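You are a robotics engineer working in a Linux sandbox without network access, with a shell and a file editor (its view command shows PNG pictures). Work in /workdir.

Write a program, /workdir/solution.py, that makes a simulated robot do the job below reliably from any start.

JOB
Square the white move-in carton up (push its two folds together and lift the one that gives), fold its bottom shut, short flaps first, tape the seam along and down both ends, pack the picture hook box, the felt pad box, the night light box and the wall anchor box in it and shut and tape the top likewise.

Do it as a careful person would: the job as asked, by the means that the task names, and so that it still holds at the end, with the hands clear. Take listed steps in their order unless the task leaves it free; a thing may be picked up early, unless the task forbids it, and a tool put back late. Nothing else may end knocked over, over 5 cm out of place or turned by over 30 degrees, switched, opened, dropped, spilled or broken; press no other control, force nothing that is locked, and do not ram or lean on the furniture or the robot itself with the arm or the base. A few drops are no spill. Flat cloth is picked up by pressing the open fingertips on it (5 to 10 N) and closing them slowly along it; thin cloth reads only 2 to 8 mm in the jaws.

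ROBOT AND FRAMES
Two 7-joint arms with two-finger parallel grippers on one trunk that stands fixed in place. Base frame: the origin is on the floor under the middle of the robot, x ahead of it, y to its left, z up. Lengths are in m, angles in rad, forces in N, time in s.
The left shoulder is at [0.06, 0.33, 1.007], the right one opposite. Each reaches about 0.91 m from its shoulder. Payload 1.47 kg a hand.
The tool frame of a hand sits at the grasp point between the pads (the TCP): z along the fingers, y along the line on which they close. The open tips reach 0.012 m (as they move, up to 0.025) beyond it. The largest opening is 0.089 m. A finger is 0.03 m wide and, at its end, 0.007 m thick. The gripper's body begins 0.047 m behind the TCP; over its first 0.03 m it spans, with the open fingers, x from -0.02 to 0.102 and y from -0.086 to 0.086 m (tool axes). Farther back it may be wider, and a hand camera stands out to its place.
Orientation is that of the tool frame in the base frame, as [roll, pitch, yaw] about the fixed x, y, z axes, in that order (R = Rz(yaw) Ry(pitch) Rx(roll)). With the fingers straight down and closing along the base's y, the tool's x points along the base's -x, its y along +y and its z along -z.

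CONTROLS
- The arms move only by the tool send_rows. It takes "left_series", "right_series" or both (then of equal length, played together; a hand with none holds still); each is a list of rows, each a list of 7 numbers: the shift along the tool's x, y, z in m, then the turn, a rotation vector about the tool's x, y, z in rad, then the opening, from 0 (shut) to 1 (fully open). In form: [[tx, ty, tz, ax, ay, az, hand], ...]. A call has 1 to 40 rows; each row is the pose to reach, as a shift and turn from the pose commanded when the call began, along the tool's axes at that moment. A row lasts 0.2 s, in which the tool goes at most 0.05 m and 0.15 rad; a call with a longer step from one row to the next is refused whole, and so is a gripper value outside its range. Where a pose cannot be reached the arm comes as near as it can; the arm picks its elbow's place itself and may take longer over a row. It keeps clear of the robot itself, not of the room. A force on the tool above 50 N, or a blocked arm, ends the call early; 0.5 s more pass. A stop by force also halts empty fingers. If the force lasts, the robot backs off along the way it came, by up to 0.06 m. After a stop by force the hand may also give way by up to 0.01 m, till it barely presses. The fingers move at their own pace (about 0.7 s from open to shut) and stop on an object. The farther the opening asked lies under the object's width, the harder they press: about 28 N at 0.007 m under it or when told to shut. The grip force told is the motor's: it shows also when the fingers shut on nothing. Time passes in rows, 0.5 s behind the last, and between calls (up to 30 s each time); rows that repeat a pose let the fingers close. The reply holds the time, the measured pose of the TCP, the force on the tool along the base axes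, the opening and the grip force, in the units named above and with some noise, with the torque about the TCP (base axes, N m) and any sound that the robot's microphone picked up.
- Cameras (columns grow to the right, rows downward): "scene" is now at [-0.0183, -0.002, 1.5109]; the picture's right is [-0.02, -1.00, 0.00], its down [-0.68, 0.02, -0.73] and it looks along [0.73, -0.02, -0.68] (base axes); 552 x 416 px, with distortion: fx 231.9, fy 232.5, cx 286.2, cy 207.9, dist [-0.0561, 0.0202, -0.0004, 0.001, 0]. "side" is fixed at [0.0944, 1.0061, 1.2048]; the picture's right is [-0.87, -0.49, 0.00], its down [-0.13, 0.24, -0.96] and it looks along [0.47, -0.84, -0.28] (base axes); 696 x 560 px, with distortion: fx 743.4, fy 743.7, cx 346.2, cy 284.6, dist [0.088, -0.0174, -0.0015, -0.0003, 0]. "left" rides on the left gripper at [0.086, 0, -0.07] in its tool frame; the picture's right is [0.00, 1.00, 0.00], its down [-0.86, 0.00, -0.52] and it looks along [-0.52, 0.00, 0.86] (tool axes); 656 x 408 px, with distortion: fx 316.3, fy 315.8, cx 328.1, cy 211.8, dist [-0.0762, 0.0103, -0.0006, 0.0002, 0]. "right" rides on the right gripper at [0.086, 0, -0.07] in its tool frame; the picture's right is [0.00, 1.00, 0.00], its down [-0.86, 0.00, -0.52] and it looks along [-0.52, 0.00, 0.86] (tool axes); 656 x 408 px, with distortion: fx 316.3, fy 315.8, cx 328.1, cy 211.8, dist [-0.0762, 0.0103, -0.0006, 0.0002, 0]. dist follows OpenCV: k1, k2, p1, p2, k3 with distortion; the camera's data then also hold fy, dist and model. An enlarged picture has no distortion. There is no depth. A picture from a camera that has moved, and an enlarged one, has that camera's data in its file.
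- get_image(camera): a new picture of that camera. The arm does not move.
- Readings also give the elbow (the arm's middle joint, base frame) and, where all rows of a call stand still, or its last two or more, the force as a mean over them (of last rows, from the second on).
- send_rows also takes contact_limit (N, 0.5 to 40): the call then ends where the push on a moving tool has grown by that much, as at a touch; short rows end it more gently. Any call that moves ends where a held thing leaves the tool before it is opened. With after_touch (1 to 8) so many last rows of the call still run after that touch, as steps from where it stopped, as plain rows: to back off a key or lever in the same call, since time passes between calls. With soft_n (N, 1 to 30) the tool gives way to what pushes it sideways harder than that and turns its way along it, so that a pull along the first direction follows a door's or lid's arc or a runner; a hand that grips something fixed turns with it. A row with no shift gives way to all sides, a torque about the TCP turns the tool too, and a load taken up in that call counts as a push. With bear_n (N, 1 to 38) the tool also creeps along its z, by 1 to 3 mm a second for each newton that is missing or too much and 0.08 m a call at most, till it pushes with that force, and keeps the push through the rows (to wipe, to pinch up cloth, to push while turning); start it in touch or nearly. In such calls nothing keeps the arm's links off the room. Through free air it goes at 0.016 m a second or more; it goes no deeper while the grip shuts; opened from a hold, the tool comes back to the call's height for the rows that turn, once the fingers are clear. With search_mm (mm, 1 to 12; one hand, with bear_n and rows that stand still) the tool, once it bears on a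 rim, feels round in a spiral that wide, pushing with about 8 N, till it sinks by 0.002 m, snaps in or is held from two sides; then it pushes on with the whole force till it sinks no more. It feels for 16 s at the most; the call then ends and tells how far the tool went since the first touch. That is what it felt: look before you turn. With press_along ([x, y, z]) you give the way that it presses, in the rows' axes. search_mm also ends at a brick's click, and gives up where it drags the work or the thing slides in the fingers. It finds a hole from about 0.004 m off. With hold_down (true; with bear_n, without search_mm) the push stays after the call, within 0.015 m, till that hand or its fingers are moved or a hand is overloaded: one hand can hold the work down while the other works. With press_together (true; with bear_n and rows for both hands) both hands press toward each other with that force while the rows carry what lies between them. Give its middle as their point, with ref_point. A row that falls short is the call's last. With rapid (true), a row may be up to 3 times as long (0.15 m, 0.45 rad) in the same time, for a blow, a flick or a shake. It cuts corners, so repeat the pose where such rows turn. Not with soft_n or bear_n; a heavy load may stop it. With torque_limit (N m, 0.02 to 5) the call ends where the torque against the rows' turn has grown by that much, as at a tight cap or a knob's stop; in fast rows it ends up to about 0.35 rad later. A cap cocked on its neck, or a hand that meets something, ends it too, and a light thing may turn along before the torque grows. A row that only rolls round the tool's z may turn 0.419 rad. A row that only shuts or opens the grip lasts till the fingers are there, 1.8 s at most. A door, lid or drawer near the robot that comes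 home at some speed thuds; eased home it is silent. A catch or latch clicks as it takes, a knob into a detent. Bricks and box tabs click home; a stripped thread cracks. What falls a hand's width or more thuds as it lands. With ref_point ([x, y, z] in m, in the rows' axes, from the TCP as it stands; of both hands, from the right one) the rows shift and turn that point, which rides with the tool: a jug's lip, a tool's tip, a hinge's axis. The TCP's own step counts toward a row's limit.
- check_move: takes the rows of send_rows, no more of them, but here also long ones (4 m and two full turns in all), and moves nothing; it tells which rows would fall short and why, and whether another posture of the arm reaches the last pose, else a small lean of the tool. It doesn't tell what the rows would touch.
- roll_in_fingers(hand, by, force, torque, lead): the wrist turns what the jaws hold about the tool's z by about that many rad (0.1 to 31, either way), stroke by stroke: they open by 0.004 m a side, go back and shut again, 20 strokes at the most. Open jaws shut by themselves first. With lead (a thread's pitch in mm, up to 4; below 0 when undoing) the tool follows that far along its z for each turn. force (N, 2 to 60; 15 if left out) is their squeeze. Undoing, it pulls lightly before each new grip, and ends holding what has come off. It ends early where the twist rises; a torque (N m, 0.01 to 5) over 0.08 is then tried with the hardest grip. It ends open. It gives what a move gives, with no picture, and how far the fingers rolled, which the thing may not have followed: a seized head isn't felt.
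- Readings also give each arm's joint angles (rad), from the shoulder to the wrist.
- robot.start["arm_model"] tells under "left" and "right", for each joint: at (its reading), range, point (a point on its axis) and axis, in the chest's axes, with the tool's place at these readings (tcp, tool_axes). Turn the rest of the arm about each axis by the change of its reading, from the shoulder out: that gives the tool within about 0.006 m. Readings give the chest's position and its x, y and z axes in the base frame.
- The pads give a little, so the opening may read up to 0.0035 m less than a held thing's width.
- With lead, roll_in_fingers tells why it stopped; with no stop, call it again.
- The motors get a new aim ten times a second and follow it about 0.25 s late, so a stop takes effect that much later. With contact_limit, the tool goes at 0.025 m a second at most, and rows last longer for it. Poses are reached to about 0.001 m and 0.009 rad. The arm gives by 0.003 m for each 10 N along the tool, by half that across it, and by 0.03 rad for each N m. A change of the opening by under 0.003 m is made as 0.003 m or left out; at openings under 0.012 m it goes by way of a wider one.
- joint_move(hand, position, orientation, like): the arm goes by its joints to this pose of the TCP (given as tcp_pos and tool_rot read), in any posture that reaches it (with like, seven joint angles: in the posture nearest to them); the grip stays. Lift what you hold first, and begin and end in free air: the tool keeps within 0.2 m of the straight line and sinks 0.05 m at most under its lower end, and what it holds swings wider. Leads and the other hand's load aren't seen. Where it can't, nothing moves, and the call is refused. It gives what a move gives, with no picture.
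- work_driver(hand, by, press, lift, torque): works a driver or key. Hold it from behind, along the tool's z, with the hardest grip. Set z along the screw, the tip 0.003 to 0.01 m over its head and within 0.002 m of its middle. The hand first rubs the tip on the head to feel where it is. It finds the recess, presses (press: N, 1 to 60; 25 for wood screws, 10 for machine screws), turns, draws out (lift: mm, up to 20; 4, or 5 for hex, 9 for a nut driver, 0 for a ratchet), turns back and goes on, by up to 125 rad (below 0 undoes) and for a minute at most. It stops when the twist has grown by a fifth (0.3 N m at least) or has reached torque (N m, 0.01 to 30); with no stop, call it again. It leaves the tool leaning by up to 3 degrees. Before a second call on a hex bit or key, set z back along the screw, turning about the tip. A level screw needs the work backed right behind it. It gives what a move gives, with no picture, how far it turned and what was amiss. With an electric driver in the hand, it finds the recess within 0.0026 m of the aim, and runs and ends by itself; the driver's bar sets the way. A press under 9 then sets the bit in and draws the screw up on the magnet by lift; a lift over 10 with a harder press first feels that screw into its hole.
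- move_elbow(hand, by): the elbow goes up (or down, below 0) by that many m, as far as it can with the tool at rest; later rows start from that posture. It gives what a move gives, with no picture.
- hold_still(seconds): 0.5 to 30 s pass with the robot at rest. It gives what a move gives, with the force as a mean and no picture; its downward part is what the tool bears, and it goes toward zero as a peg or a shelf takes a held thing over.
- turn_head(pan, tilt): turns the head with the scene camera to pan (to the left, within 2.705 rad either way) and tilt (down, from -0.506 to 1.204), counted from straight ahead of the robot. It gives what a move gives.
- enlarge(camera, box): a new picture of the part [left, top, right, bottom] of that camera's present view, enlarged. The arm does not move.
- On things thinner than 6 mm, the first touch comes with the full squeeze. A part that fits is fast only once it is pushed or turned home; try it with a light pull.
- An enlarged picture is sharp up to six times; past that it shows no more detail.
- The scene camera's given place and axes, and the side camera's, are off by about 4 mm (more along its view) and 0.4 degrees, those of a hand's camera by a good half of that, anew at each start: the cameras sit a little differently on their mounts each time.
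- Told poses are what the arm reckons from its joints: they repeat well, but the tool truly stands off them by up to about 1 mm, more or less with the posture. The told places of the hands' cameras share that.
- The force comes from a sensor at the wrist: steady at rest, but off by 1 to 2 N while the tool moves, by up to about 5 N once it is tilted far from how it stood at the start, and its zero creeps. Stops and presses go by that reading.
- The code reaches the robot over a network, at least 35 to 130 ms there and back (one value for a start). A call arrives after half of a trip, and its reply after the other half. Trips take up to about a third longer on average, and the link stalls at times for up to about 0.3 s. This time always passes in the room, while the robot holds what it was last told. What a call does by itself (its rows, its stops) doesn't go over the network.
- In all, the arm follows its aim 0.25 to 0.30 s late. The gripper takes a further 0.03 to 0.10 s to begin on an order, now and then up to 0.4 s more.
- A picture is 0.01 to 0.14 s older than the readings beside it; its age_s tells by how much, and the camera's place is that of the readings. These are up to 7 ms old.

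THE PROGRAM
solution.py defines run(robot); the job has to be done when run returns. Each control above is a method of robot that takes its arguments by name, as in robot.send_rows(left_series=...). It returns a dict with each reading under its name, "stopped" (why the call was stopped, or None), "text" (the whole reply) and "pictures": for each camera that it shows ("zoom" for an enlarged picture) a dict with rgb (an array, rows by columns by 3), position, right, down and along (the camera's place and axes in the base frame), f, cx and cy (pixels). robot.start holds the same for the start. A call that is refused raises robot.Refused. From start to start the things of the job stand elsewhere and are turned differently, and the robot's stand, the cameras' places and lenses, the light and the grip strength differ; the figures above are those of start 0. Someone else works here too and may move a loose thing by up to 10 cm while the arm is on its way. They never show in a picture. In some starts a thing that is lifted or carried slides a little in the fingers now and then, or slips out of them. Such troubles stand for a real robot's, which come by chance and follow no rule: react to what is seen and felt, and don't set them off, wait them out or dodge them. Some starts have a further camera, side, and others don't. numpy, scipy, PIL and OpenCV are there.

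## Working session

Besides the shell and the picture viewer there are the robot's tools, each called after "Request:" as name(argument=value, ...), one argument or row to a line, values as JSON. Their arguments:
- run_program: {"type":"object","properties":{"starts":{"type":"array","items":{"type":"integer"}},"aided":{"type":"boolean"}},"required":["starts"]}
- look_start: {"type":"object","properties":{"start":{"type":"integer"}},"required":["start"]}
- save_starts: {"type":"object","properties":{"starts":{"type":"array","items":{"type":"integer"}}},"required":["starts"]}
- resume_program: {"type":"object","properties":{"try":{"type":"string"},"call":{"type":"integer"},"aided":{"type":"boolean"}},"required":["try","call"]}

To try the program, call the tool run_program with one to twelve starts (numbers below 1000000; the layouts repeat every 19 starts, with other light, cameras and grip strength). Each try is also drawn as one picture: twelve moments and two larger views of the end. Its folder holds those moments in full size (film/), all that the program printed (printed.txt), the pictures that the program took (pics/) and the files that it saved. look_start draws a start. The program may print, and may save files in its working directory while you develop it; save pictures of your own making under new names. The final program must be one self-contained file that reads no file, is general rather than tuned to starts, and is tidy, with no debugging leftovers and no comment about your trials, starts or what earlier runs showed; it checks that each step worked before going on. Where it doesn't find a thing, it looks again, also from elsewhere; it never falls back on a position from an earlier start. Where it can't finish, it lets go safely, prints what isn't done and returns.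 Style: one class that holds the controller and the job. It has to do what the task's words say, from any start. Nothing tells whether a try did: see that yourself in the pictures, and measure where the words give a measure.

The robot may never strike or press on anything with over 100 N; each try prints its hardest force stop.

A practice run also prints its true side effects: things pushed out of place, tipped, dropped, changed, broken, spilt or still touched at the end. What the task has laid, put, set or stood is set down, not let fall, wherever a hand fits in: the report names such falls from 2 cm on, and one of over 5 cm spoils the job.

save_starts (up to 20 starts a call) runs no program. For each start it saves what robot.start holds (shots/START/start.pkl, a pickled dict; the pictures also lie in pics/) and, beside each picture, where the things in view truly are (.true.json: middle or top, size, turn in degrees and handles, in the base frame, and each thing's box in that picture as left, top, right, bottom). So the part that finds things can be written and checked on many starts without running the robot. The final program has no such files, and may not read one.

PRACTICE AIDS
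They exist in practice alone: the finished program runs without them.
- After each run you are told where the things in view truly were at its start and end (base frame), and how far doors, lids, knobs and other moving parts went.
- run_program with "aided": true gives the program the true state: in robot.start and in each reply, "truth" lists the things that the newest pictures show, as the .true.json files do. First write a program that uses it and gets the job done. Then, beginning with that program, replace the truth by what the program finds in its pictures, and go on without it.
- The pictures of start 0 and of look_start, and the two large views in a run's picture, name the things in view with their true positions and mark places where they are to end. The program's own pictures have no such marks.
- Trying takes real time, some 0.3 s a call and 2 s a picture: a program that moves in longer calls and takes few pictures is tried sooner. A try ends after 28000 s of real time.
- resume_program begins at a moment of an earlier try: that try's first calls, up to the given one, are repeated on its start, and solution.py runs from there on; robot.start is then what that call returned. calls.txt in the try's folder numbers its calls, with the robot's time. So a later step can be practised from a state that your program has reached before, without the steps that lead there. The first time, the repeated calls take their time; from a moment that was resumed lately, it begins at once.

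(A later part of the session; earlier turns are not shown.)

```bash
cd /workdir; cat src/b_ctrl.py src/c_see.py
```

```text
class CartonJob:
    """The two arms, the cameras and the steps of the job."""

    def __init__(self, robot):
        self.robot = robot
        self.reply = robot.start
        self.aim = {hand: self.pose(hand) for hand in HANDS}
        self.zero = {hand: np.zeros(3) for hand in HANDS}
        self.held = {hand: None for hand in HANDS}
        self.sounds = ""
        self.sight_error = np.zeros(3)
        self.overview = self.clearance = self.table_edge = None
        self.carton = self.bottom_near = self.gun = self.gun_home = None

    # Moving the arms

    def call(self, control, **arguments):
        reply = getattr(self.robot, control)(**arguments)
        if "left_tcp_pos" in reply:
            self.reply = reply
        self.sounds += " ".join(line for line in reply["text"].splitlines() if line.startswith("heard"))
        return reply

    def pose(self, hand):
        axes = Rotation.from_euler("xyz", self.reply[f"{hand}_tool_rot"]).as_matrix()
        return Pose(np.array(self.reply[f"{hand}_tcp_pos"]), axes, self.reply[f"{hand}_width"])

    def tare(self, *hands):
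        for hand in hands:
            self.zero[hand] = np.array(self.reply[f"{hand}_ft_force"])

    def force(self, hand):
        """The force that the hand exerts, counted from its last taring."""
        return self.zero[hand] - self.reply[f"{hand}_ft_force"]

    def wait(self, seconds):
        self.call("hold_still", seconds=seconds)

    def rows(self, paths, speed, turn):
        """Cut the hands' paths into rows that are played together."""
        rows, last = [], {hand: self.aim[hand] for hand in paths}
        for poses in zip(*paths.values()):
            goal = {hand: pose._replace(gap=last[hand].gap) if pose.gap is None else pose
                    for hand, pose in zip(paths, poses)}
            turns = {hand: turn_between(last[hand].axes, goal[hand].axes) for hand in paths}
            count = math.ceil(max(max(np.linalg.norm(goal[hand].at - last[hand].at) / speed,
                                      np.linalg.norm(turns[hand]) / turn, 1.0) for hand in paths))
            for share in np.arange(1, count + 1) / count:
                rows.append({hand: Pose(last[hand].at + (goal[hand].at - last[hand].at) * share,
                                        last[hand].axes @ Rotation.from_rotvec(turns[hand] * share).as_matrix(),
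                                        goal[hand].gap) for hand in paths})
            last = goal
        return rows

    def send(self, rows, **options):
        """One call of send_rows; returns why it ended early, if it did."""
        series = {}
        for hand in rows[0]:
            start = self.aim[hand]
            series[f"{hand}_series"] = [
                [*map(float, start.axes.T @ (row[hand].at - start.at)),
                 *map(float, turn_between(start.axes, row[hand].axes)),
                 float(np.clip(row[hand].gap / OPEN, 0.0, 1.0))] for row in rows]
        reply = self.call("send_rows", **series, **options)
        self.aim.update(rows[-1])
        reason = reply["stopped"] or next((line for line in reply["text"].splitlines() if "out of reach" in line), None)
        if reason:
            for hand in HANDS if reply["stopped"] else rows[0]:
                self.aim[hand] = self.pose(hand)._replace(gap=self.aim[hand].gap)
        return reason

    def move(self, paths, speed=FAST, turn=0.12):
        """Take each hand of paths through its poses, all in step."""
        rows = self.rows(paths, speed, turn)
        while rows:
            batch = rows[:min(40, int(2.8 / turn))]
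            reason = self.send(batch)
            if not reason:
                rows = rows[len(batch):]
                continue
            done = int(re.search(r"row (\d+)", reason + " row 1").group(1))
            if "out of reach" in reason:
                if any(np.linalg.norm(self.aim[hand].at - goal.at) > 0.012
                       or np.linalg.norm(turn_between(self.aim[hand].axes, goal.axes)) > 0.06
                       for hand, goal in batch[done - 1].items()):
                    raise OutOfReach(reason)
            elif "left the tool" in reason and not any(self.held.values()):
                done = min(done, len(rows) - 1)
            else:
                raise Trouble(reason)
            rows = self.rows({hand: [row[hand] for row in rows[done:]] for hand in paths}, speed * 1.01, turn * 1.01)

    def go(self, hand, *poses, speed=FAST, turn=0.12):
        self.move({hand: poses}, speed, turn)

    def nudge(self, hand, by, speed=EASY):
        self.go(hand, shifted(self.aim[hand], by), speed=speed)

    def grip(self, hand, gap):
        """Open or shut the jaws where they are; returns the opening reached."""
        self.go(hand, self.aim[hand]._replace(gap=gap))
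        return self.pose(hand).gap

    def touch(self, hand, by, newtons=2.0):
        """Move until the hand meets something; returns whether it did."""
        rows = self.rows({hand: [shifted(self.aim[hand], by)]}, 0.002, 0.1)[:40]
        return bool(self.send(rows, contact_limit=newtons))

    def press(self, hand, direction, newtons, limit, give=0.0008):
        """Push on by short steps until the force is reached, leaving the other hand's hold alone."""
        gone = 0.0
        for _ in range(14):
            missing = newtons - self.force(hand) @ direction
            if abs(missing) < 0.2 * newtons:
                return
            step = float(np.clip(missing * give, -0.006, 0.006))
            gone += step
            if gone > limit:
                break
            self.nudge(hand, direction * step, SLOW)
        raise Trouble(f"the {hand} hand finds nothing firm to press on")

    def way(self, hand, goal, height):
        """A way through free air, no lower than height, that keeps the wrist within its turn."""
        start = self.aim[hand]
        (swing, twist), (goal_swing, goal_twist) = swing_twist(start.axes), swing_twist(goal.axes)
        wound = bearing(start.at - SHOULDERS[hand]) + math.degrees(self.reply[f"{hand}_joint angles"][6])
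        twist = wound + wrap(twist - wound)
        goal_twist = LEAST_TWIST[hand] + (goal_twist - LEAST_TWIST[hand]) % 360
        begin, end = (pose.at + UP * max(0.0, height - pose.at[2]) for pose in (start, goal))
        poses = [within_reach(hand, Pose(begin + (end - begin) * share,
                                         from_swing_twist(swing + (goal_swing - swing) * share,
                                                          twist + (goal_twist - twist) * share), goal.gap))
                 for share in np.linspace(0, 1, 7)]
        return [poses[0]._replace(gap=start.gap)] + poses[1:] + [within_reach(hand, goal)]

    def travel(self, goals, height):
        """Take hands through free air to their goals; an arm that gets stuck goes by its joints."""
        try:
            self.move({hand: self.way(hand, goal, height) for hand, goal in goals.items()})
        except OutOfReach:
            for hand, goal in goals.items():
                above = self.way(hand, goal, height)[-2]
                try:
                    self.call("joint_move", hand=hand, position=above.at.tolist(), like=self.posture(hand, above),
                              orientation=Rotation.from_matrix(above.axes).as_euler("xyz").tolist())
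                except self.robot.Refused as refusal:
                    raise Trouble(f"the {hand} arm finds no way: {refusal}") from refusal
                self.aim[hand] = self.pose(hand)._replace(gap=self.aim[hand].gap)
                self.go(hand, above, within_reach(hand, goal))

    @staticmethod
    def posture(hand, pose):
        """Joint angles with the elbow up and the wrist unwound, near this pose."""
        azimuth = bearing(pose.at - SHOULDERS[hand])
        twist = wrap(swing_twist(pose.axes)[1] - azimuth)
        return [math.radians(azimuth), 0.0, 0.0, 1.8, 0.0, 1.3, math.radians(twist)]

    def park(self, *hands, height=1.06):
        self.travel({hand: Pose(PARKED[hand], frame(-UP, AHEAD)) for hand in hands}, height)

    # Looking

    def picture(self, control, **arguments):
        picture = dict(next(iter(self.call(control, **arguments)["pictures"].values())))
        if arguments["camera"] == "scene":
            picture["position"] = np.asarray(picture["position"]) + self.sight_error
        return picture

    def look_around(self):
        self.overview = self.picture("get_image", camera="scene")
        return self.overview

    def look_at(self, spot, radius):
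        """An enlarged picture of the scene camera."""
        rows, columns = self.overview["rgb"].shape[:2]
        half = self.overview["f"] * radius / ((spot - self.overview["position"]) @ self.overview["along"])
        half = np.minimum([half, half * rows / columns], [columns / 2, rows / 2])
        middle = np.clip(project(self.overview, spot), half, [columns, rows] - half)
        return self.picture("enlarge", camera="scene", box=[int(v) for v in (*(middle - half), *(middle + half))])

    def views(self, hand, spot):
        """Pictures of the table: from the head, and then from a hand held over it."""
        yield self.look_around()
        self.park(*HANDS)
        yield self.look_around()
        self.travel({hand: Pose(np.array([0.45, spot[1], 1.1]), leaning(-AHEAD, 45, AHEAD), OPEN)}, 1.06)
        picture = self.picture("get_image", camera=hand)
        self.park(hand)
        yield picture

    def find_flat(self):
        """The flat carton; its yaw points from the fold that stays down to the fold that lifts."""
        def stencil(along, across):
            outside = np.maximum(abs(along) - FLAT[0] / 2, abs(across) - FLAT[1] / 2)
            return outside < 0, (outside >= 0) & (outside < 0.02)

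        for view in self.views("right", SHOULDERS["right"]):
            masks = colours(plan_view(view, FLAT_TOP))
            rough, score = best_match([masks["white"], masks["blue"]], stencil, 0.26, range(-180, 0, 4))
            if score < 0.7:
                continue
            picture = self.look_at(point(rough, z=FLAT_TOP), 0.32)
            flat, seen = fit_edges(picture, FLAT_EDGES, rough, 0.02, 5)
            if seen < 0.6:
                continue
            grey = picture["rgb"].mean(-1).astype(np.float32)
            slots = []
            for side in (-1, 1):
                strip = lattice(side * (LENGTH - WIDTH) / 2 + np.linspace(-0.008, 0.008, 17),
                                np.r_[-0.115:-0.06:0.005, 0.065:0.12:0.005], FLAT_TOP)
                shade = np.median(sample(grey, project(picture, placed(flat, strip))), axis=1)
                slots.append(shade.min() / shade.max())
            return flat if slots[0] < slots[1] else flat._replace(yaw=flat.yaw + 180)
        raise Trouble("the flat carton is not to be seen")

    def fit_flat(self, guess):
        """The flat carton where it should be, or else wherever it has got to."""
        picture = self.look_at(point(guess, z=FLAT_TOP), 0.32)
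        flat, seen = fit_edges(picture, FLAT_EDGES, guess, 0.025, 6)
        return flat if seen > 0.6 else self.find_flat()

    def find_shape(self, guess, shapes):
        """Which of these shapes the carton has, and its place: near the guess, or wherever it has got to."""
        for shift, turn in ((0.02, 8), (0.12, 24)):
            middle = placed(guess, np.mean([shape.base.mean(0) + shape.rise / 2 for shape in shapes.values()], axis=0))
            picture = self.look_at(middle, 0.24 + shift)
            fits = {name: fit_edges(picture, seen_edges(picture, guess, shape), guess, shift, turn)
                    for name, shape in shapes.items()}
            name = max(fits, key=lambda key: fits[key][1])
            if fits[name][1] > 0.6:
                return name, fits[name][0]
        raise Trouble("the carton does not stand as it should")

    def find_carton(self, middle, longs=(None,), short=None, shears=(0,)):
        """Look where the standing carton is now."""
        shapes = {(long, shear): standing(middle, long, short, shear) for long in longs for shear in shears}
        self.carton = self.find_shape(self.carton, shapes)[1]
        return self.carton

    def find_open_tube(self):
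        return self.find_carton(ON_FLAPS, (0,), 0, (-12, -8, -4, 0, 4, 8, 12))

    def find_gun(self):
        """The middle of the gun's roll, and the way that its tip points."""
        def stencil(along, across):
            radius = np.hypot(along, across)
            handle = (abs(along + 0.125) < 0.055) & (abs(across - GUN_GRIP[1]) < 0.012)
            return radius < 0.03, (radius > 0.038) & (radius < 0.052), handle

        for view in self.views("right", PARKED["right"]):
            masks = colours(plan_view(view, TABLE + 0.05))
            rough, score = best_match([masks["red"], masks["orange"], masks["red"]], stencil, 0.2, range(-180, 180, 6))
            gun = self.fit_gun(rough) if score > 0.6 else None
            if gun:
                return gun
        raise Trouble("the tape gun is not to be seen")

    def fit_gun(self, guess):
        gun, seen = fit_edges(self.look_at(point(guess, -0.05, z=TABLE + 0.04), 0.2), GUN_EDGES, guess, 0.015, 8)
        return gun if seen > 0.55 else None

    def map_table(self):
        """Chart the table's front edge and how far each spot lies from the things around the carton."""
        cells = lattice(*(MAP_CORNER[i] + MAP_CELL * np.arange(MAP_SHAPE[i]) for i in range(2)), 0.0)
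        view = plan_view(self.overview, TABLE)
        blue = colours(view)["blue"]
        middle = abs(cells[0, :, 1] + 0.15) < 0.4
        light = np.where(blue, view[..., 2], 0)[:, middle]
        rows = np.percentile(light, 70, axis=1)
        self.table_edge = cells[np.argmax(rows > 0.75 * np.median(light[light > 0])), 0, 0]
        along, across = local(self.carton, cells)
        flat = (abs(along) < FLAT[0] / 2 + 0.014) & (abs(across) < FLAT[1] / 2 + 0.014)
        taken = ~blue & ~flat & (cells[..., 0] > self.table_edge + 0.015)
        taken = cv2.morphologyEx(np.uint8(taken), cv2.MORPH_OPEN, np.ones((8, 8), np.uint8))
        along, across = local(self.gun, cells)
        taken[np.hypot(along, across) < 0.056] = 1
        taken[(along > -0.19) & (along < 0.12) & (abs(across - GUN_GRIP[1]) < 0.015)] = 1
        self.clearance = MAP_CELL * (cv2.distanceTransform(1 - taken, cv2.DIST_L2, 5)
                                     - cv2.distanceTransform(taken, cv2.DIST_L2, 5))

    def room(self, points):
        """How far the nearest of each set of points stays from other things."""
        return sample(self.clearance, ((points[..., :2] - MAP_CORNER) / MAP_CELL)[..., ::-1]).min(-1)

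    def best_spot(self, wish, yaws, zones, foot, poses, swept=None):
        """The place near wish with room in its zones, the table under its foot and its poses in reach."""
        grid = lattice(np.arange(0.42, 0.76, 0.01), np.arange(-0.5, 0.15, 0.01), 0.0).reshape(-1, 3)
        best = (-np.inf, wish)
        for yaw in yaws:
            origin = Place(0.0, 0.0, yaw)
            margins = [self.room(grid[:, None] + placed(origin, zones)),
                       grid[:, 0] + placed(origin, foot)[:, 0].min() - self.table_edge]
            margins += [spare_reach(hand, shifted(pose, grid)) for hand, pose in poses(origin)]
            for share in (0.25, 0.5, 0.75) if swept is not None else ():
                passing = grid[:, None] * share + placed(between(wish, origin, share), swept)
                margins.append(self.room(passing) + 0.012)
            score = (np.minimum(np.min(margins, axis=0), 0.015) * 30 + np.minimum(margins, 0.03).sum(0)
                     - np.linalg.norm(grid - point(wish), axis=1) - 0.002 * abs(yaw - wish.yaw))
            if score.max() > best[0]:
                best = (score.max(), Place(*grid[score.argmax(), :2], yaw))
        return best[1]
```

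```bash
cd /workdir; cat src/d_job.py; cat src/z_dev.py
```

```text
    # Squaring the carton up

    def survey(self):
        self.park(*HANDS, height=1.0)
        self.call("turn_head", pan=-0.12, tilt=0.87)
        self.carton = self.calibrate(self.find_flat())
        self.look_around()
        self.gun = self.gun_home = self.find_gun()
        self.map_table()

    def calibrate(self, flat):
        """Correct the scene camera's place by the hand camera's nearer view of the flat carton."""
        for _ in range(3):
            self.travel({"right": Pose(point(flat, z=0.98) - 0.05 * AHEAD, leaning(-AHEAD, 20, AHEAD), OPEN)}, 1.0)
            near, seen = fit_edges(self.picture("get_image", camera="right"), FLAT_EDGES, flat, 0.035, 4)
            self.park("right", height=1.0)
            before, flat = flat, self.fit_flat(flat)
            if seen > 0.6 and apart(flat, before) < 0.004:
                self.sight_error = self.sight_error + point(near) - point(flat)
                return near
        raise Trouble("the cameras do not agree on the flat carton")

    @staticmethod
    def squaring_hands(flat):
        """The hand that stops the one fold and the hand that lifts the other."""
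        return HANDS if sin(flat.yaw) < 0 else HANDS[::-1]

    @staticmethod
    def stopping(flat, angle, squeeze):
        """Shut fingers against the fold that stays down; they lean away as the wall comes up."""
        way = heading(flat.yaw)
        lean, rise = np.interp(angle, [45, 75, 100], [15, 42, 50]), np.interp(angle, [45, 80, 100], [0, 0.032, 0.045])
        edge = point(flat, -FLAT[0] / 2, z=TABLE + 0.0035 + rise) - 0.02 * AHEAD
        edge += way * (squeeze + rise * math.tan(math.radians(90 - max(angle, 45))))
        return tips_at(edge - 0.007 * (way * cos(lean) + UP * sin(lean)), leaning(-way, lean, AHEAD))

    @staticmethod
    def lifting(flat, angle, squeeze):
        """Open fingers astride the fold that gives, on its arc."""
        way, gap, lean = heading(flat.yaw), 0.05, 20
        fold = point(flat, (LENGTH - WIDTH) / 2 + WIDTH * cos(angle), z=TABLE + CARD + WIDTH * sin(angle))
        drop = np.interp(angle, [25, 70, 85, 100], [-0.0008, 0.0135, 0.0135, 0.017])
        slope = min(sin(lean) / cos(lean), cos(angle) / sin(angle))
        edge = fold - 0.02 * AHEAD - UP * drop + way * (CARD * sin(angle) - max(drop, 0.0) * slope)
        edge -= squeeze * (way * cos(min(angle, 45)) + UP * sin(min(angle, 45)) * (angle > 10))
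        return tips_at(edge - (way * cos(lean) - UP * sin(lean)) * gap / 2, leaning(way, lean, AHEAD), gap)

    @staticmethod
    def dragging(flat, height):
        axes = leaning(-AHEAD, 8, heading(wrap(flat.yaw + 90, 180)))
        return tips_at(point(flat, z=FLAT_TOP + height), axes, OPEN)

    def flat_spot(self, flat):
        """Where the flat carton leaves room for a hand at each fold."""
        stop, lifter = self.squaring_hands(flat)
        body = patch(-FLAT[0] / 2, FLAT[0] / 2, -FLAT[1] / 2, FLAT[1] / 2)
        near = 0.02 * np.sign(sin(flat.yaw))
        zones = np.vstack([body, patch(-FLAT[0] / 2 - 0.04, -FLAT[0] / 2, -FLAT[1] / 2, FLAT[1] / 2),
                           patch(FLAT[0] / 2, FLAT[0] / 2 + 0.065, near - 0.02, near + 0.02)])

        def poses(place):
            return [(stop, self.stopping(place, 2, -0.015)), (lifter, self.lifting(place, 2, -0.015)),
                    (lifter, self.lifting(place, 110, 0.0)), (lifter, self.lifting(place, 133, 0.0)),
                    *self.clamp(self.lying(place), LENGTH, TABLE + 0.1, 60 if stop == "left" else -30).items()]

        square = 90 * np.sign(sin(flat.yaw))
        wish = flat._replace(yaw=square + wrap(flat.yaw - square))
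        foot = patch(-FLAT[0] / 2 - 0.02, 0.1, -0.05, 0.05)
        return self.best_spot(wish, square + np.arange(-20, 21, 4), zones, foot, poses, body)

    def make_room(self):
        """Press on the flat carton and slide it clear of its neighbours."""
        for _ in range(4):
            spot = self.flat_spot(self.carton)
            self.travel({"right": self.dragging(self.carton, 0.1)}, 0.95)
            flat = self.fit_flat(self.carton)
            if apart(flat, self.carton) > 0.02:
                self.park("right", height=0.95)
                self.carton = self.find_flat()
                continue
            self.go("right", self.dragging(flat, 0.015))
            self.tare("right")
            if not self.touch("right", -0.03 * UP):
                raise Trouble("the flat carton is not under the hand")
            self.press("right", -UP, 7.0, 0.015, give=0.0004)
            height = self.aim["right"].at[2] - self.dragging(flat, 0.0).at[2]
            flat = flat._replace(yaw=spot.yaw + wrap(flat.yaw - spot.yaw))
            self.go("right", *(self.dragging(between(flat, spot, share), height) for share in (0.25, 0.5, 0.75, 1.0)),
                    speed=EASY, turn=0.05)
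            self.go("right", self.dragging(spot, 0.02), speed=EASY)
            self.go("right", shifted(self.lifting(spot, 2, -0.015), 0.15 * UP))
            self.carton = self.fit_flat(spot)
            if apart(self.carton, spot) < 0.012 and abs(wrap(self.carton.yaw - spot.yaw)) < 4:
                return
        raise Trouble("the flat carton does not slide clear")

    def square_up(self):
        """Square the carton, and again from where it has sunk to if it does not stay up."""
        angle = 2
        for _ in range(3):
            self.lift_fold(self.carton, angle)
            angle, self.carton = self.find_shape(self.carton, {angle: tube(angle) for angle in (4, 15, 30, 45, 60, 74, 86)})
            if angle > 70:
                self.bottom_near = self.squaring_hands(self.carton)[0] == "left"
                self.carton = self.lying(self.carton, angle)
                return
        raise Trouble("the carton does not stay square")

    def lift_fold(self, flat, start):
        """Push the folds together, lift the one that gives and bend the creases past square."""
        stop, lifter = self.squaring_hands(flat)
        way = heading(flat.yaw)
        stances = {stop: self.stopping(flat, 2, -0.014), lifter: self.lifting(flat, 2, -0.014)}
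        self.travel({hand: shifted(pose, 0.17 * UP) for hand, pose in stances.items()}, 0.96)
        if start == 2 and apart(self.fit_flat(flat), flat) > 0.008:
            raise Moved("the flat carton has been moved")
        self.move({hand: [shifted(pose, 0.008 * UP)] for hand, pose in stances.items()})
        self.tare(*HANDS)
        errors = {}
        for hand, pose in stances.items():
            self.touch(hand, -0.022 * UP)
            error = self.pose(hand).at[2] - touching(TABLE * UP, UP, pose.axes, pose.gap).at[2]
            errors[hand] = UP * error * (abs(error) < 0.003)
            self.nudge(hand, 0.003 * UP)

        def play(angles, squeezes, speed):
            self.move({stop: [shifted(self.stopping(flat, *step), errors[stop]) for step in zip(angles, squeezes)],
                       lifter: [shifted(self.lifting(flat, *step), errors[lifter]) for step in zip(angles, squeezes)]},
                      speed)

        play([start] * 3, [-0.014, 0.0, 0.007], SLOW)
        for first, last in ((2, 10), (10, 20), (20, 35), (35, 55), (55, 75), (75, 103)):
            if last > start:
                angles = np.linspace(max(first, start), last, 6)[1:]
                play(angles, np.interp(angles, [20, 60], [0.007, 0.0]), EASY)
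            if np.linalg.norm(self.force(lifter)) > 30:
                raise Trouble("the fold does not give")
        self.move({stop: [within_reach(stop, shifted(self.aim[stop], (UP - way) * 0.04 * step)) for step in range(1, 6)],
                   lifter: [self.lifting(flat, angle, 0.0) for angle in (106, 111, 118, 125, 131)]}, EASY)
        self.wait(5)
        self.go(lifter, *(self.lifting(flat, angle, 0.0) for angle in range(125, 84, -8)),
                shifted(self.lifting(flat, 80, -0.01), 0.04 * UP), speed=EASY)
        self.nudge(lifter, 0.06 * UP + 0.12 * way, FAST)

    # Turning it over

    @staticmethod
    def lying(flat, angle=80):
        """The middle of the squared carton, with its yaw from left to right."""
        return Place(*point(flat, (cos(angle) - 1) * WIDTH / 2)[:2], wrap(flat.yaw + 90, 180) - 90)

    @staticmethod
    def clamp(place, span, z, pitch, squeeze=0.0):
        """The hands on two opposite walls: the left is a pivot, the right's two fingers do the turning."""
        way = heading(place.yaw)
        wrist = UP * cos(pitch) - heading(place.yaw + 90) * sin(pitch)
        pivot, turner = leaning(-way, 28, -way), frame(-way * sin(26) - wrist * cos(26), way)
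        middle, half = point(place, z=z), (span + 2 * CARD) / 2 - squeeze
        return {"left": tips_at(middle - way * half + 0.012 * pivot[:, 0], pivot),
                "right": tips_at(middle + way * half + 0.012 * turner[:, 0], turner, 0.06)}

    def roll(self, start, end, span, heights, pitches):
        """Clamp the carton between the hands, lift it, give it a quarter turn and set it down."""
        def play(steps, speed):
            poses = [self.clamp(place, span, z, pitch, squeeze) for place, z, pitch, squeeze in steps]
            self.move({hand: [pose[hand] for pose in poses] for hand in HANDS}, speed)

        def clamped():
            return min(abs(self.force(hand) @ heading(start.yaw)) for hand in HANDS) > 4.0

        (low, high, rest), (first, last) = heights, pitches
        self.travel(self.clamp(start, span, low + 0.17, np.clip(first, 0, 45), -0.035), low + 0.19)
        play([(start, low + 0.1, first, -0.03), (start, low, first, -0.025)], FAST)
        self.tare(*HANDS)
        play([(start, low, first, 0.008)], 0.006)
        if not clamped():
            raise Trouble("the carton is not between the hands")
        play([(start, high, first, 0.008)] + [(between(start, end, share), high, first + (last - first) * share, 0.008)
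                                              for share in np.linspace(0, 1, 10)[1:]], 0.02)
        if not clamped():
            raise Trouble("the carton has left the hands")
        play([(end, rest + 0.01, last, 0.008)], EASY)
        play([(end, rest, last, 0.008), (end, rest, last, -0.004), (end, rest, last, -0.025)], SLOW)
        above = self.clamp(end, span, rest + 0.17, np.clip(last, 0, 45), -0.04)
        self.move({hand: [shifted(self.aim[hand], 0.03 * UP), within_reach(hand, above[hand])] for hand in HANDS})
        self.carton = end

    def work_spot(self, middle):
        """Where both hands can shut and tape the carton whose walls have their middle at this height."""
        def poses(place):
            top = middle + HEIGHT / 2
            return [*((hand, self.folding_short(hand, place, middle, angle)) for hand in HANDS for angle in (0, 110)),
                    ("left", self.holding_strip(place, top)), ("left", self.folding_long("left", place, middle, 85)),
                    ("left", self.holding_seam(place, top)), ("right", self.taping(place, 0.15, top + 0.03, 0)),
                    ("right", self.taping(place, -0.135, top - 0.06, 46)), ("right", self.taping(place, -0.125, top, 46)),
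                    *self.clamp(place._replace(yaw=place.yaw - 90), WIDTH, middle, -30).items()]

        foot = patch(-LENGTH / 2, LENGTH / 2, -WIDTH / 2, WIDTH / 2)
        hands = patch(-0.03, 0.03, -WIDTH / 2 - 0.055, WIDTH / 2 + 0.055), patch(0.0, LENGTH / 2 + 0.05, -0.035, 0.035)
        zones = np.vstack([foot, *hands]) if middle < ON_END else foot
        return self.best_spot(Place(0.56, -0.16, -22), range(-34, -9, 4), zones, foot * 0.85, poses)

    @staticmethod
    def pinching(place, height, gap):
        """The right hand on the rim of the long flap that faces it."""
        return tips_at(point(place, 0.0, -WIDTH / 2, ON_FLAPS + HEIGHT / 2 + FLAP + height),
                       frame(-UP, heading(place.yaw)), gap)

    def stand_up(self):
        """Roll the squared carton onto its top flaps."""
        lying = self.carton
        spot = self.work_spot(ON_FLAPS)
        first = 60 if self.bottom_near else -30

        def poses(place):
            return [*self.clamp(place, LENGTH, ON_FLAPS + 0.035, 30 - first).items(),
                    ("right", self.pinching(place, 0.0, 0.0))]

        zones = np.array([heading(angle) * 0.135 for angle in range(0, 360, 15)])
        foot = patch(-LENGTH / 2, LENGTH / 2, -WIDTH / 2, WIDTH / 2)
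        end = self.best_spot(spot._replace(yaw=-80), range(-100, -69, 5), zones, foot, poses)
        self.roll(lying, end, LENGTH, (TABLE + (WIDTH + CARD) / 2, 0.902, ON_FLAPS), (first, 30 - first))
        self.park("left")
        self.find_open_tube()

    def swing_round(self):
        """Take the carton by a flap and slide it round until its seam points at the robot."""
        spot = self.work_spot(ON_FLAPS)
        for _ in range(3):
            self.travel({"right": self.pinching(self.carton, 0.03, 0.04)}, 1.05)
            start = self.find_open_tube()
            self.go("right", self.pinching(start, 0.02, 0.04), self.pinching(start, -0.025, 0.04), speed=EASY)
            if self.grip("right", 0.0) > 0.002:
                self.go("right", *(self.pinching(between(start, spot, share), -0.025, 0.0)
                                   for share in np.linspace(0, 1, 9)[1:]), speed=0.008, turn=0.05)
                self.carton = spot
            self.grip("right", 0.03)
            self.nudge("right", 0.06 * UP)
            self.travel({"right": self.folding_short("right", spot, ON_FLAPS, 0, 0.11, 0.02)}, 1.045)
            self.find_open_tube()
            if apart(self.carton, spot) < 0.02 and abs(self.carton.yaw - spot.yaw) < 5:
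                return
        raise Trouble("the carton does not slide round")

    def turn_upright(self):
        """Two quarter turns, by way of standing on an end."""
        spot = self.work_spot(UPRIGHT)
        start = self.find_carton(ON_FLAPS)
        start, end = (place._replace(yaw=place.yaw - 90) for place in (start, spot))
        self.roll(start, end, WIDTH, (ON_FLAPS, 0.92, ON_END), (60, -30))
        self.roll(end, end, WIDTH, (ON_END, 0.878, UPRIGHT), (60, -30))
        self.carton = spot
        self.find_carton(UPRIGHT, (0,), 0)

    # Folding the flaps

    @staticmethod
    def on_flap(hinge, outward, angle, radius, off, axes, side=1):
        """Shut fingers on the outer face (side -1: the inner) of a flap that is folded in by this angle."""
        normal = (outward * cos(angle) + UP * sin(angle)) * side
        return touching(hinge + radius * (UP * cos(angle) - outward * sin(angle)) + normal * (CARD / 2 + off),
                        normal, axes)

    def folding_short(self, hand, place, middle, angle, radius=0.05, off=0.0):
        """The right hand takes the far short flap, the left hand the near one."""
        sign, lean = (1, np.interp(angle, [20, 80], [-0.25, 0.03])) if hand == "right" else (-1, 0.35)
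        outward = heading(place.yaw) * sign
        axes = frame(-UP - outward * lean + heading(place.yaw + 90) * sign * 0.13, outward)
        hinge = point(place, sign * LENGTH / 2, 0.0, middle + SHORT_HINGE)
        return self.on_flap(hinge, outward, angle, radius, off, axes)

    def folding_long(self, hand, place, middle, angle, radius=0.05, off=0.0):
        sign, along = (1, -0.02) if hand == "left" else (-1, 0.05)
        outward = heading(place.yaw + 90) * sign
        hinge = point(place, along, sign * WIDTH / 2, middle + HEIGHT / 2)
        return self.on_flap(hinge, outward, angle, radius, off, leaning(outward, 30, outward))

    @staticmethod
    def holding_short(place, z):
        """Wide open jaws with a fingertip on each short flap."""
        outward = heading(place.yaw - 90)
        return touching(point(place, 0.0, -0.025, z), UP, leaning(outward, 12, outward), OPEN)

    @staticmethod
    def holding_seam(place, z):
        """Open jaws with a fingertip on each long flap, near the end where the tape comes last."""
        way = heading(place.yaw)
        return touching(point(place, -0.05, 0.0, z), UP, leaning(-way, 28, way), 0.06)

    @staticmethod
    def holding_strip(place, z):
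        """Shut fingers on the left long flap, out of the gun's way."""
        return touching(point(place, -0.02, 0.058, z), UP, leaning(heading(place.yaw + 90), 35, heading(place.yaw)))

    def spreading(self, hand, place, middle, angle, radius=0.05, off=0.0):
        """Shut fingers on the inner face of a long flap that is bent outward by this angle."""
        outward = heading(place.yaw + (90 if hand == "left" else -90))
        hinge = point(place, z=middle + HEIGHT / 2) + outward * WIDTH / 2
        return self.on_flap(hinge, outward, -angle, radius, off, leaning(outward, 15, outward), side=-1)

    def bend_pair(self, pose, middle, most, backstop):
        """Bend two facing flaps in turn, and so long that they stay; the idle hand keeps the carton from sliding."""
        def poses(hand, *steps):
            return [pose(hand, self.carton, middle, *step) for step in steps]

        for hand, idle in (HANDS[::-1], HANDS):
            self.move({hand: poses(hand, (0, 0.055, 0.014)), idle: poses(idle, (0, backstop, 0.014))}, 0.02)
            self.tare(hand)
            self.move({hand: poses(hand, (0, 0.055)), idle: poses(idle, (0, backstop))}, SLOW)
            self.go(hand, *poses(hand, *((angle, 0.052) for angle in np.linspace(0, most, 12)[1:])), speed=0.008)
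            self.wait(6)
            if np.linalg.norm(self.force(hand)) < 1.0:
                raise Trouble("a flap has slipped from under the finger")
            self.go(hand, *poses(hand, *((angle,) for angle in np.linspace(most, 45, 5)), (25, 0.06, 0.01)), speed=EASY)
            self.move({hand: poses(hand, (0, 0.055, 0.014)), idle: poses(idle, (0, backstop, 0.014))}, 0.02)
        self.move({hand: [within_reach(hand, poses(hand, (0, 0.11, 0.014))[0])] for hand in HANDS})

    def fold_short_flaps(self, middle, most):
        self.travel({hand: self.folding_short(hand, self.carton, middle, 0, 0.11, 0.014) for hand in HANDS}, middle + 0.18)
        self.bend_pair(self.folding_short, middle, most, -0.008)
        self.travel({hand: shifted(self.folding_long(hand, self.carton, middle, 0, 0.03, 0.075), 0.11 * UP)
                     for hand in HANDS}, middle + 0.18)

    def fold_long_flaps(self, middle):
        """Hold the short flaps down, fold the long ones over them and end with the left hand on both."""
        place = self.find_carton(middle, (0,) if middle > UPRIGHT else (-35, -45, -55))
        top = middle + HEIGHT / 2 + CARD / 2
        ready = {hand: self.folding_long(hand, place, middle, 0, 0.03, 0.075) for hand in HANDS}

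        def fold(hand):
            self.go(hand, ready[hand])
            self.tare(hand)
            self.go(hand, self.folding_long(hand, place, middle, 0, 0.035), speed=EASY)
            for angles in ((10, 20, 30), (40, 55, 70, 80, 88)):
                self.go(hand, *(self.folding_long(hand, place, middle, angle) for angle in angles), speed=0.008)
                if np.linalg.norm(self.force(hand)) > 22:
                    raise Trouble("a long flap catches on the short ones")

        self.travel({"right": self.holding_short(place, top + 0.1)}, top + 0.13)
        self.tare("right")
        self.go("right", self.holding_short(place, top + 0.04))
        self.go("right", self.holding_short(place, middle + SHORT_HINGE - 0.002), speed=0.008)
        fold("left")
        self.go("right", self.holding_short(place, top + 0.1), speed=0.025)
        self.press("left", -UP, 12.0, 0.02)
        self.go("right", shifted(ready["right"], 0.1 * UP))
        fold("right")
        self.go("left", self.folding_long("left", place, middle, 50, 0.06, 0.04), speed=EASY)
        self.travel({"left": self.holding_seam(place, top + 0.075)}, top + 0.1)
        self.tare("left")
        self.go("left", self.holding_seam(place, top + 0.003), speed=0.008)
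        self.press("left", -UP, 12.0, 0.02)
        self.go("right", self.folding_long("right", place, middle, 60, 0.05, 0.05), shifted(ready["right"], 0.1 * UP))
        self.press("left", -UP, 16.0, 0.02)

    # Taping

    @staticmethod
    def gripping_gun(gun, height, gap):
        return Pose(placed(gun, GUN_GRIP) + height * UP, frame(-UP, heading(gun.yaw)), gap)

    @staticmethod
    def taping(place, along, z, lean):
        """The hand that has the gun's roller here, with the handle leaning toward the near end."""
        axes = frame(heading(place.yaw + 90), heading(place.yaw) * sin(lean) - UP * cos(lean))
        return Pose(point(place, along, 0.0, z) - axes @ ROLLER, axes, 0.0)

    def roller(self):
        pose = self.pose("right")
        return pose.at + pose.axes @ ROLLER

    def take_gun(self):
        for _ in range(3):
            self.travel({"right": self.gripping_gun(self.gun, 0.13, 0.06)}, 1.03)
            gun, seen = fit_edges(self.picture("get_image", camera="right"), GUN_EDGES, self.gun, 0.02, 6)
            if seen > 0.5:
                self.go("right", self.gripping_gun(gun, 0.04, 0.06))
                self.tare("right")
                self.go("right", self.gripping_gun(gun, 0.0, 0.06), speed=EASY)
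                if abs(self.grip("right", 0.0) - 0.023) < 0.005:
                    self.gun, self.held["right"] = gun, "tape gun"
                    self.nudge("right", 0.05 * UP)
                    return
                self.grip("right", 0.06)
                self.nudge("right", 0.1 * UP)
            self.park("right")
            self.gun = self.find_gun()
        raise Trouble("the tape gun is not to be had")

    def carry_gun(self, goal, top):
        """Swing the gun up beside the carton, or down again, between its place and a taping pose."""
        self.go("right", *self.way("right", goal, top + 0.24), speed=0.03, turn=0.09)

    def put_gun_back(self):
        self.go("right", self.gripping_gun(self.gun, 0.02, 0.0), speed=0.03)
        self.touch("right", -0.035 * UP, 3.0)
        self.held["right"] = None
        self.grip("right", 0.06)
        self.nudge("right", 0.12 * UP, FAST)


import pickle, json, time, traceback, os
from PIL import Image
np.set_printoptions(precision=4, suppress=True, linewidth=220)
LOG = open('log.txt', 'w')
def log(*a): print(*a, file=LOG, flush=True)
def P(p): return '(%.4f,%.4f,%.1f)' % tuple(p) if p is not None else None
_fit = fit_edges
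FITS = []
def fit_edges(picture, edges, guess, shift, turn):
    t = time.time(); r = _fit(picture, edges, guess, shift, turn)
    im = np.ascontiguousarray(picture['rgb']).copy()
    for a, b in edges:
        for k in np.linspace(0, 1, max(2, int(np.linalg.norm(b - a) / 0.008))):
            u = project(picture, placed(r[0], a + (b - a) * k)); cv2.circle(im, (int(u[0] * 16), int(u[1] * 16)), 14, (255, 0, 255), -1, cv2.LINE_AA, 4)
    FITS.append(1); Image.fromarray(im).save('fit_%03d.png' % len(FITS))
    log('  fit', len(FITS), P(guess), '->', P(r[0]), 'seen %.2f' % r[1], '%.1fs' % (time.time() - t))
    return r
class Dev(CartonJob):
    def __init__(s, robot):
        s.n = 0; s.T = {}; s.said = {}
        super().__init__(robot); s.truth(robot.start)
    def truth(s, r):
        s.cur = {t['name'].replace('white move-in carton', 'C').strip(): t for t in r.get('truth') or []}
        s.T.update(s.cur)
    def state(s):
        o = []
        for n, t in sorted(s.cur.items()):
            if 'now' in t:
                if n.endswith(('back wall', 'right wall')): continue
                k = ''.join(w[0] if w != 'back' else 'k' for w in n.split()[1:]); v = '%d' % round(t['now'])
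            elif 'centre' in t: k = n.split()[-2 if 'box' in n else -1][:4]; v = '%s/%d/%d' % (','.join('%.3f' % x for x in t['centre']), t.get('yaw', 0), t.get('tilt', 0))
            else: continue
            if s.said.get(k, '0') != v: o.append(k + '=' + v); s.said[k] = v
        return ' '.join(o)
    def call(s, control, **a):
        r = super().call(control, **a); s.n += 1; s.truth(r)
        if 'left_tcp_pos' in r and control not in ('enlarge', 'get_image'):
            hs = [h for h in HANDS if h + '_series' in a or a.get('hand') == h or np.linalg.norm(s.force(h)) > 4 and not s.held[h]]
            extra = [l[:150] for l in r['text'].split('\n') if not l.startswith(('clock', 'left_', 'right_', 'chest', 'head', 'left joints', 'right joints', 'stops so far'))]
            extra = ['TOUCH' if 'as much as was asked' in e else e for e in extra]
            log(s.n, *['%s%s F%s%s' % (h[0].upper(), ','.join('%.3f' % x for x in r[h + '_tcp_pos']), ','.join('%.1f' % x for x in s.force(h)), ' w%.4f' % r[h + '_width'] if r[h + '_finger_force'] > 3 and r[h + '_width'] > 0.001 else '') for h in hs], *extra, '|', s.state())
        else:
            st = s.state()
            if st: log(s.n, control, '|', st)
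        return r
    def note(s, *a): log('  note', *a)
    def best_spot(s, wish, yaws, zones, foot, poses, swept=None):
        r = super().best_spot(wish, yaws, zones, foot, poses, swept)
        log('  spot', P(wish), '->', P(r), 'room %.3f foot %.3f reach' % (s.room(placed(r, zones)[None])[0], placed(r, foot)[:, 0].min() - s.table_edge), np.round([spare_reach(h, p) for h, p in poses(r)], 3))
        im = np.repeat(np.clip(128 + s.clearance * 1500, 0, 255).astype(np.uint8)[..., None], 3, 2); im[s.clearance < 0] = (200, 0, 0)
        for q in ((placed(r, zones)[:, :2] - MAP_CORNER) / MAP_CELL).astype(int): im[q[0], q[1]] = (0, 0, 255)
        im[int((s.table_edge - MAP_CORNER[0]) / MAP_CELL)] = (0, 255, 0)
        Image.fromarray(im[::-1, ::-1]).save('spot_%03d.png' % s.n)
        return r
    def save(s, name):
        d = {k: v for k, v in s.__dict__.items() if k != 'robot'}
        pickle.dump(json.loads('{}') or freeze(d), open('state_%s.pkl' % name, 'wb')); log('=== %s call %d t=%.0f carton %s' % (name, s.n, s.reply['clock'], P(s.carton)))
    def load(s, path):
        s.__dict__.update(thaw(pickle.load(open(path, 'rb')))); s.reply = dict(s.reply, **{k: v for k, v in s.robot.start.items() if k.startswith(('left_', 'right_'))}); s.said = {}
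    def snap(s, at, radius=0.25): s.look_at(np.array(at, float), radius)
def freeze(o):
    if isinstance(o, (Pose, Place)): return {'__nt': type(o).__name__, 'v': [freeze(x) for x in o]}
    if isinstance(o, dict): return {k: freeze(v) for k, v in o.items()}
    if isinstance(o, (list, tuple)): return type(o)(freeze(x) for x in o)
    return o
def thaw(o):
    if isinstance(o, dict): return globals()[o['__nt']](*[thaw(x) for x in o['v']]) if '__nt' in o else {k: thaw(v) for k, v in o.items()}
    if isinstance(o, (list, tuple)): return type(o)(thaw(x) for x in o)
    return o
def run(robot):
    j = Dev(robot)
    if STATE: j.load(STATE)
    try:
        for i, step in enumerate(STEPS):
            j.save('%d_%s' % (i, step.split('(')[0].replace('j.', '')))
            exec(step if '(' in step else 'j.%s()' % step, dict(globals(), j=j))
        j.save('end')
    except Exception:
        log(*[l.strip()[-70:] for l in traceback.format_exc().split('\n')[1:] if 'File' in l][2:], traceback.format_exc().split('\n')[-2]); j.save('fail')
        if j.carton: j.snap(point(j.carton, z=0.85), 0.35)
```

```bash
cd /workdir; cat e.py; ls runs; ls runs/033*; cat runs/033*/log.txt | cut -c1-260 | tail -70
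```

```text
def exp(j):
    def play(*steps): j.move({h: [j.folding_short(h, j.carton, ON_FLAPS, *s) for s in steps] for h in HANDS}, EASY)
    j.find_open_tube()
    j.travel({h: j.folding_short(h, j.carton, ON_FLAPS, 0, 0.11, 0.02) for h in HANDS}, 1.046)
    j.tare(*HANDS); play((0, 0.095, 0.02), (0, 0.05, 0.02))
    for a in (0,6,12,18,24,30,40,50):
        play((a,))
        if a in (12,30): j.snap(point(j.carton,z=.92),0.2)
002_start0
003_start12
004_start1
005_start1
006_start1
007_start1
008_start1
009_start1
010_start1
011_start1
012_start1
013_start1
014_start1
015_start1
016_start1
017_start1
018_start1
019_start1
020_start1
021_start1
022_start1
023_start1
024_start1
025_start1
026_start1
027_start1
028_start11
029_start0
030_start0
031_start0
032_start0
033_start0
calls.txt
film
film.png
fit_001.png
fit_002.png
fit_003.png
fit_004.png
fit_005.png
fit_006.png
fit_007.png
fit_008.png
log.txt
pics
printed.txt
solution.py
state_0_find_open_tube.pkl
state_1_fold_short_flaps.pkl
state_2_fold_long_flaps.pkl
state_fail.pkl
=== 0_find_open_tube call 66 t=127 carton (0.6295,-0.1310,-26.5)
67 enlarge | C=0.590,-0.199,0.866/-26/90 ktf=1 lw=80 pad=0.690,0.264,0.763/-172/0 ligh=0.820,0.182,0.768/-172/0 hook=0.805,0.281,0.766/-172/0 anch=0.705,0.165,0.765/-172/0
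  fit 1 (0.6295,-0.1310,-26.5) -> (0.6145,-0.1235,-26.5) seen 0.67 0.2s
  fit 2 (0.6295,-0.1310,-26.5) -> (0.6185,-0.1255,-26.5) seen 0.67 0.2s
  fit 3 (0.6295,-0.1310,-26.5) -> (0.6225,-0.1275,-26.2) seen 0.69 0.2s
  fit 4 (0.6295,-0.1310,-26.5) -> (0.6275,-0.1300,-26.5) seen 0.77 0.2s
  fit 5 (0.6295,-0.1310,-26.5) -> (0.6335,-0.1330,-26.5) seen 0.79 0.2s
  fit 6 (0.6295,-0.1310,-26.5) -> (0.6315,-0.1340,-26.2) seen 0.95 0.2s
  fit 7 (0.6295,-0.1310,-26.5) -> (0.6325,-0.1330,-26.7) seen 0.93 0.2s
=== 1_fold_short_flaps call 67 t=127 carton (0.6315,-0.1340,-26.2)
68 L0.448,0.076,1.054 F-0.2,-0.2,-0.3 R0.734,-0.199,1.052 F0.0,-1.8,-0.5 | 
69 L0.501,-0.067,1.045 F-0.4,0.2,-0.3 R0.750,-0.195,1.046 F-0.1,-1.7,-0.4 | 
70 L0.501,-0.067,0.927 F-0.2,0.0,-0.3 R0.750,-0.195,0.991 F0.0,-1.8,-0.5 | 
71 L0.513,-0.072,0.927 F2.1,-0.4,-1.1 R0.738,-0.189,0.991 F-2.2,1.0,-0.2 | C=0.588,-0.198,0.867/-26/90 rbf=8
72 R0.686,-0.163,0.919 F0.7,0.5,-4.8 | C=0.595,-0.203,0.867/-27/90 kbf=-2 lw=87 rbf=121
73 | C=0.595,-0.203,0.866/-27/90 rbf=122
74 R0.722,-0.181,1.001 F0.0,-0.3,0.5 | C=0.598,-0.206,0.866/-27/90 rbf=72
75 L0.501,-0.066,0.927 F-0.2,0.2,-0.4 R0.750,-0.196,0.991 F-0.2,-0.7,-0.4 | 
76 L0.501,-0.066,0.990 F-0.3,0.2,-0.2 R0.750,-0.195,0.927 F-0.2,-0.2,0.0 | 
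77 L0.513,-0.073,0.990 F2.0,-1.3,-0.4 R0.738,-0.190,0.928 F-2.8,1.0,-0.1 | C=0.587,-0.200,0.866/-27/90 lbf=7
78 L0.574,-0.102,0.920 F0.0,-0.2,-3.7 | C=0.587,-0.198,0.866/-28/90 lbf=118
79 | 
80 L0.531,-0.082,0.999 F-0.2,-0.2,-0.2 | C=0.582,-0.195,0.866/-28/90 kbf=-1 lbf=70
81 L0.501,-0.066,0.990 F-0.2,-0.2,-0.2 R0.750,-0.195,0.928 F-0.1,-0.3,-0.1 | 
82 L0.500,-0.067,1.045 F-0.3,-0.3,-0.1 R0.750,-0.195,1.045 F0.1,-0.3,0.0 | 
83 L0.601,-0.015,1.062 F-0.1,-0.3,-0.2 R0.671,-0.257,1.062 F-0.1,0.5,0.1 | 
84 L0.623,0.065,1.077 F0.0,-0.1,-0.4 R0.599,-0.313,1.078 F0.5,0.8,-0.1 | 
=== 2_fold_long_flaps call 84 t=185 carton (0.6315,-0.1340,-26.2)
  fit 8 (0.6315,-0.1340,-26.2) -> (0.6145,-0.1260,-27.9) seen 0.85 0.2s
86 R0.600,-0.272,1.069 F0.6,0.9,0.2 right hand out of reach, approached as far as the arm can: row 16 (row 16: joint 7 at its end (1 is at the shoulder); short by 0.002 m and 0.07 rad) | 
87 R0.602,-0.150,1.049 F0.1,0.1,-0.1 | 
88 R0.602,-0.151,1.034 F0.3,0.2,-0.2 | 
89 R0.601,-0.150,0.974 F-0.1,-0.3,0.2 | 
90 R0.601,-0.151,0.927 F-1.2,0.1,-2.6 | C=0.581,-0.195,0.866/-28/90 lbf=92 rbf=92
91 L0.677,0.040,0.966 F0.3,-0.1,-0.2 | lbf=93
92 L0.644,-0.027,0.972 F-0.7,-1.4,-0.1 | C=0.581,-0.196,0.866/-28/90 kbf=2
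93 L0.629,-0.054,0.986 F-0.5,-2.7,-1.2 | C=0.572,-0.216,0.866/-26/88 kbf=6 ftf=5 lbf=94 rbf=93
94 L0.618,-0.078,0.953 F-4.3,-6.8,-6.1 R0.601,-0.152,0.926 F2.0,4.4,-1.3 | C=0.562,-0.247,0.866/-24/90 kbf=9 ktf=-5 fbf=11 ftf=3 lbf=93 rbf=92
95 R0.602,-0.150,1.033 F-0.2,0.1,0.2 | C=0.533,-0.260,0.866/-31/90 kbf=-1 ktf=1 fbf=1 lbf=71 lw=88 rbf=72
96 L0.614,-0.083,0.941 F0.0,0.1,-0.2 | 
97 L0.614,-0.083,0.934 F0.1,-0.1,-0.2 | 
98 L0.614,-0.084,0.929 F0.1,0.0,-0.1 | 
File "solution.py", line 1004, in fold_long_flaps File "solution.py", line 477, in press <run_path>.Trouble: the left hand finds nothing firm to press on
=== fail call 98 t=213 carton (0.6145,-0.1260,-27.9)
```

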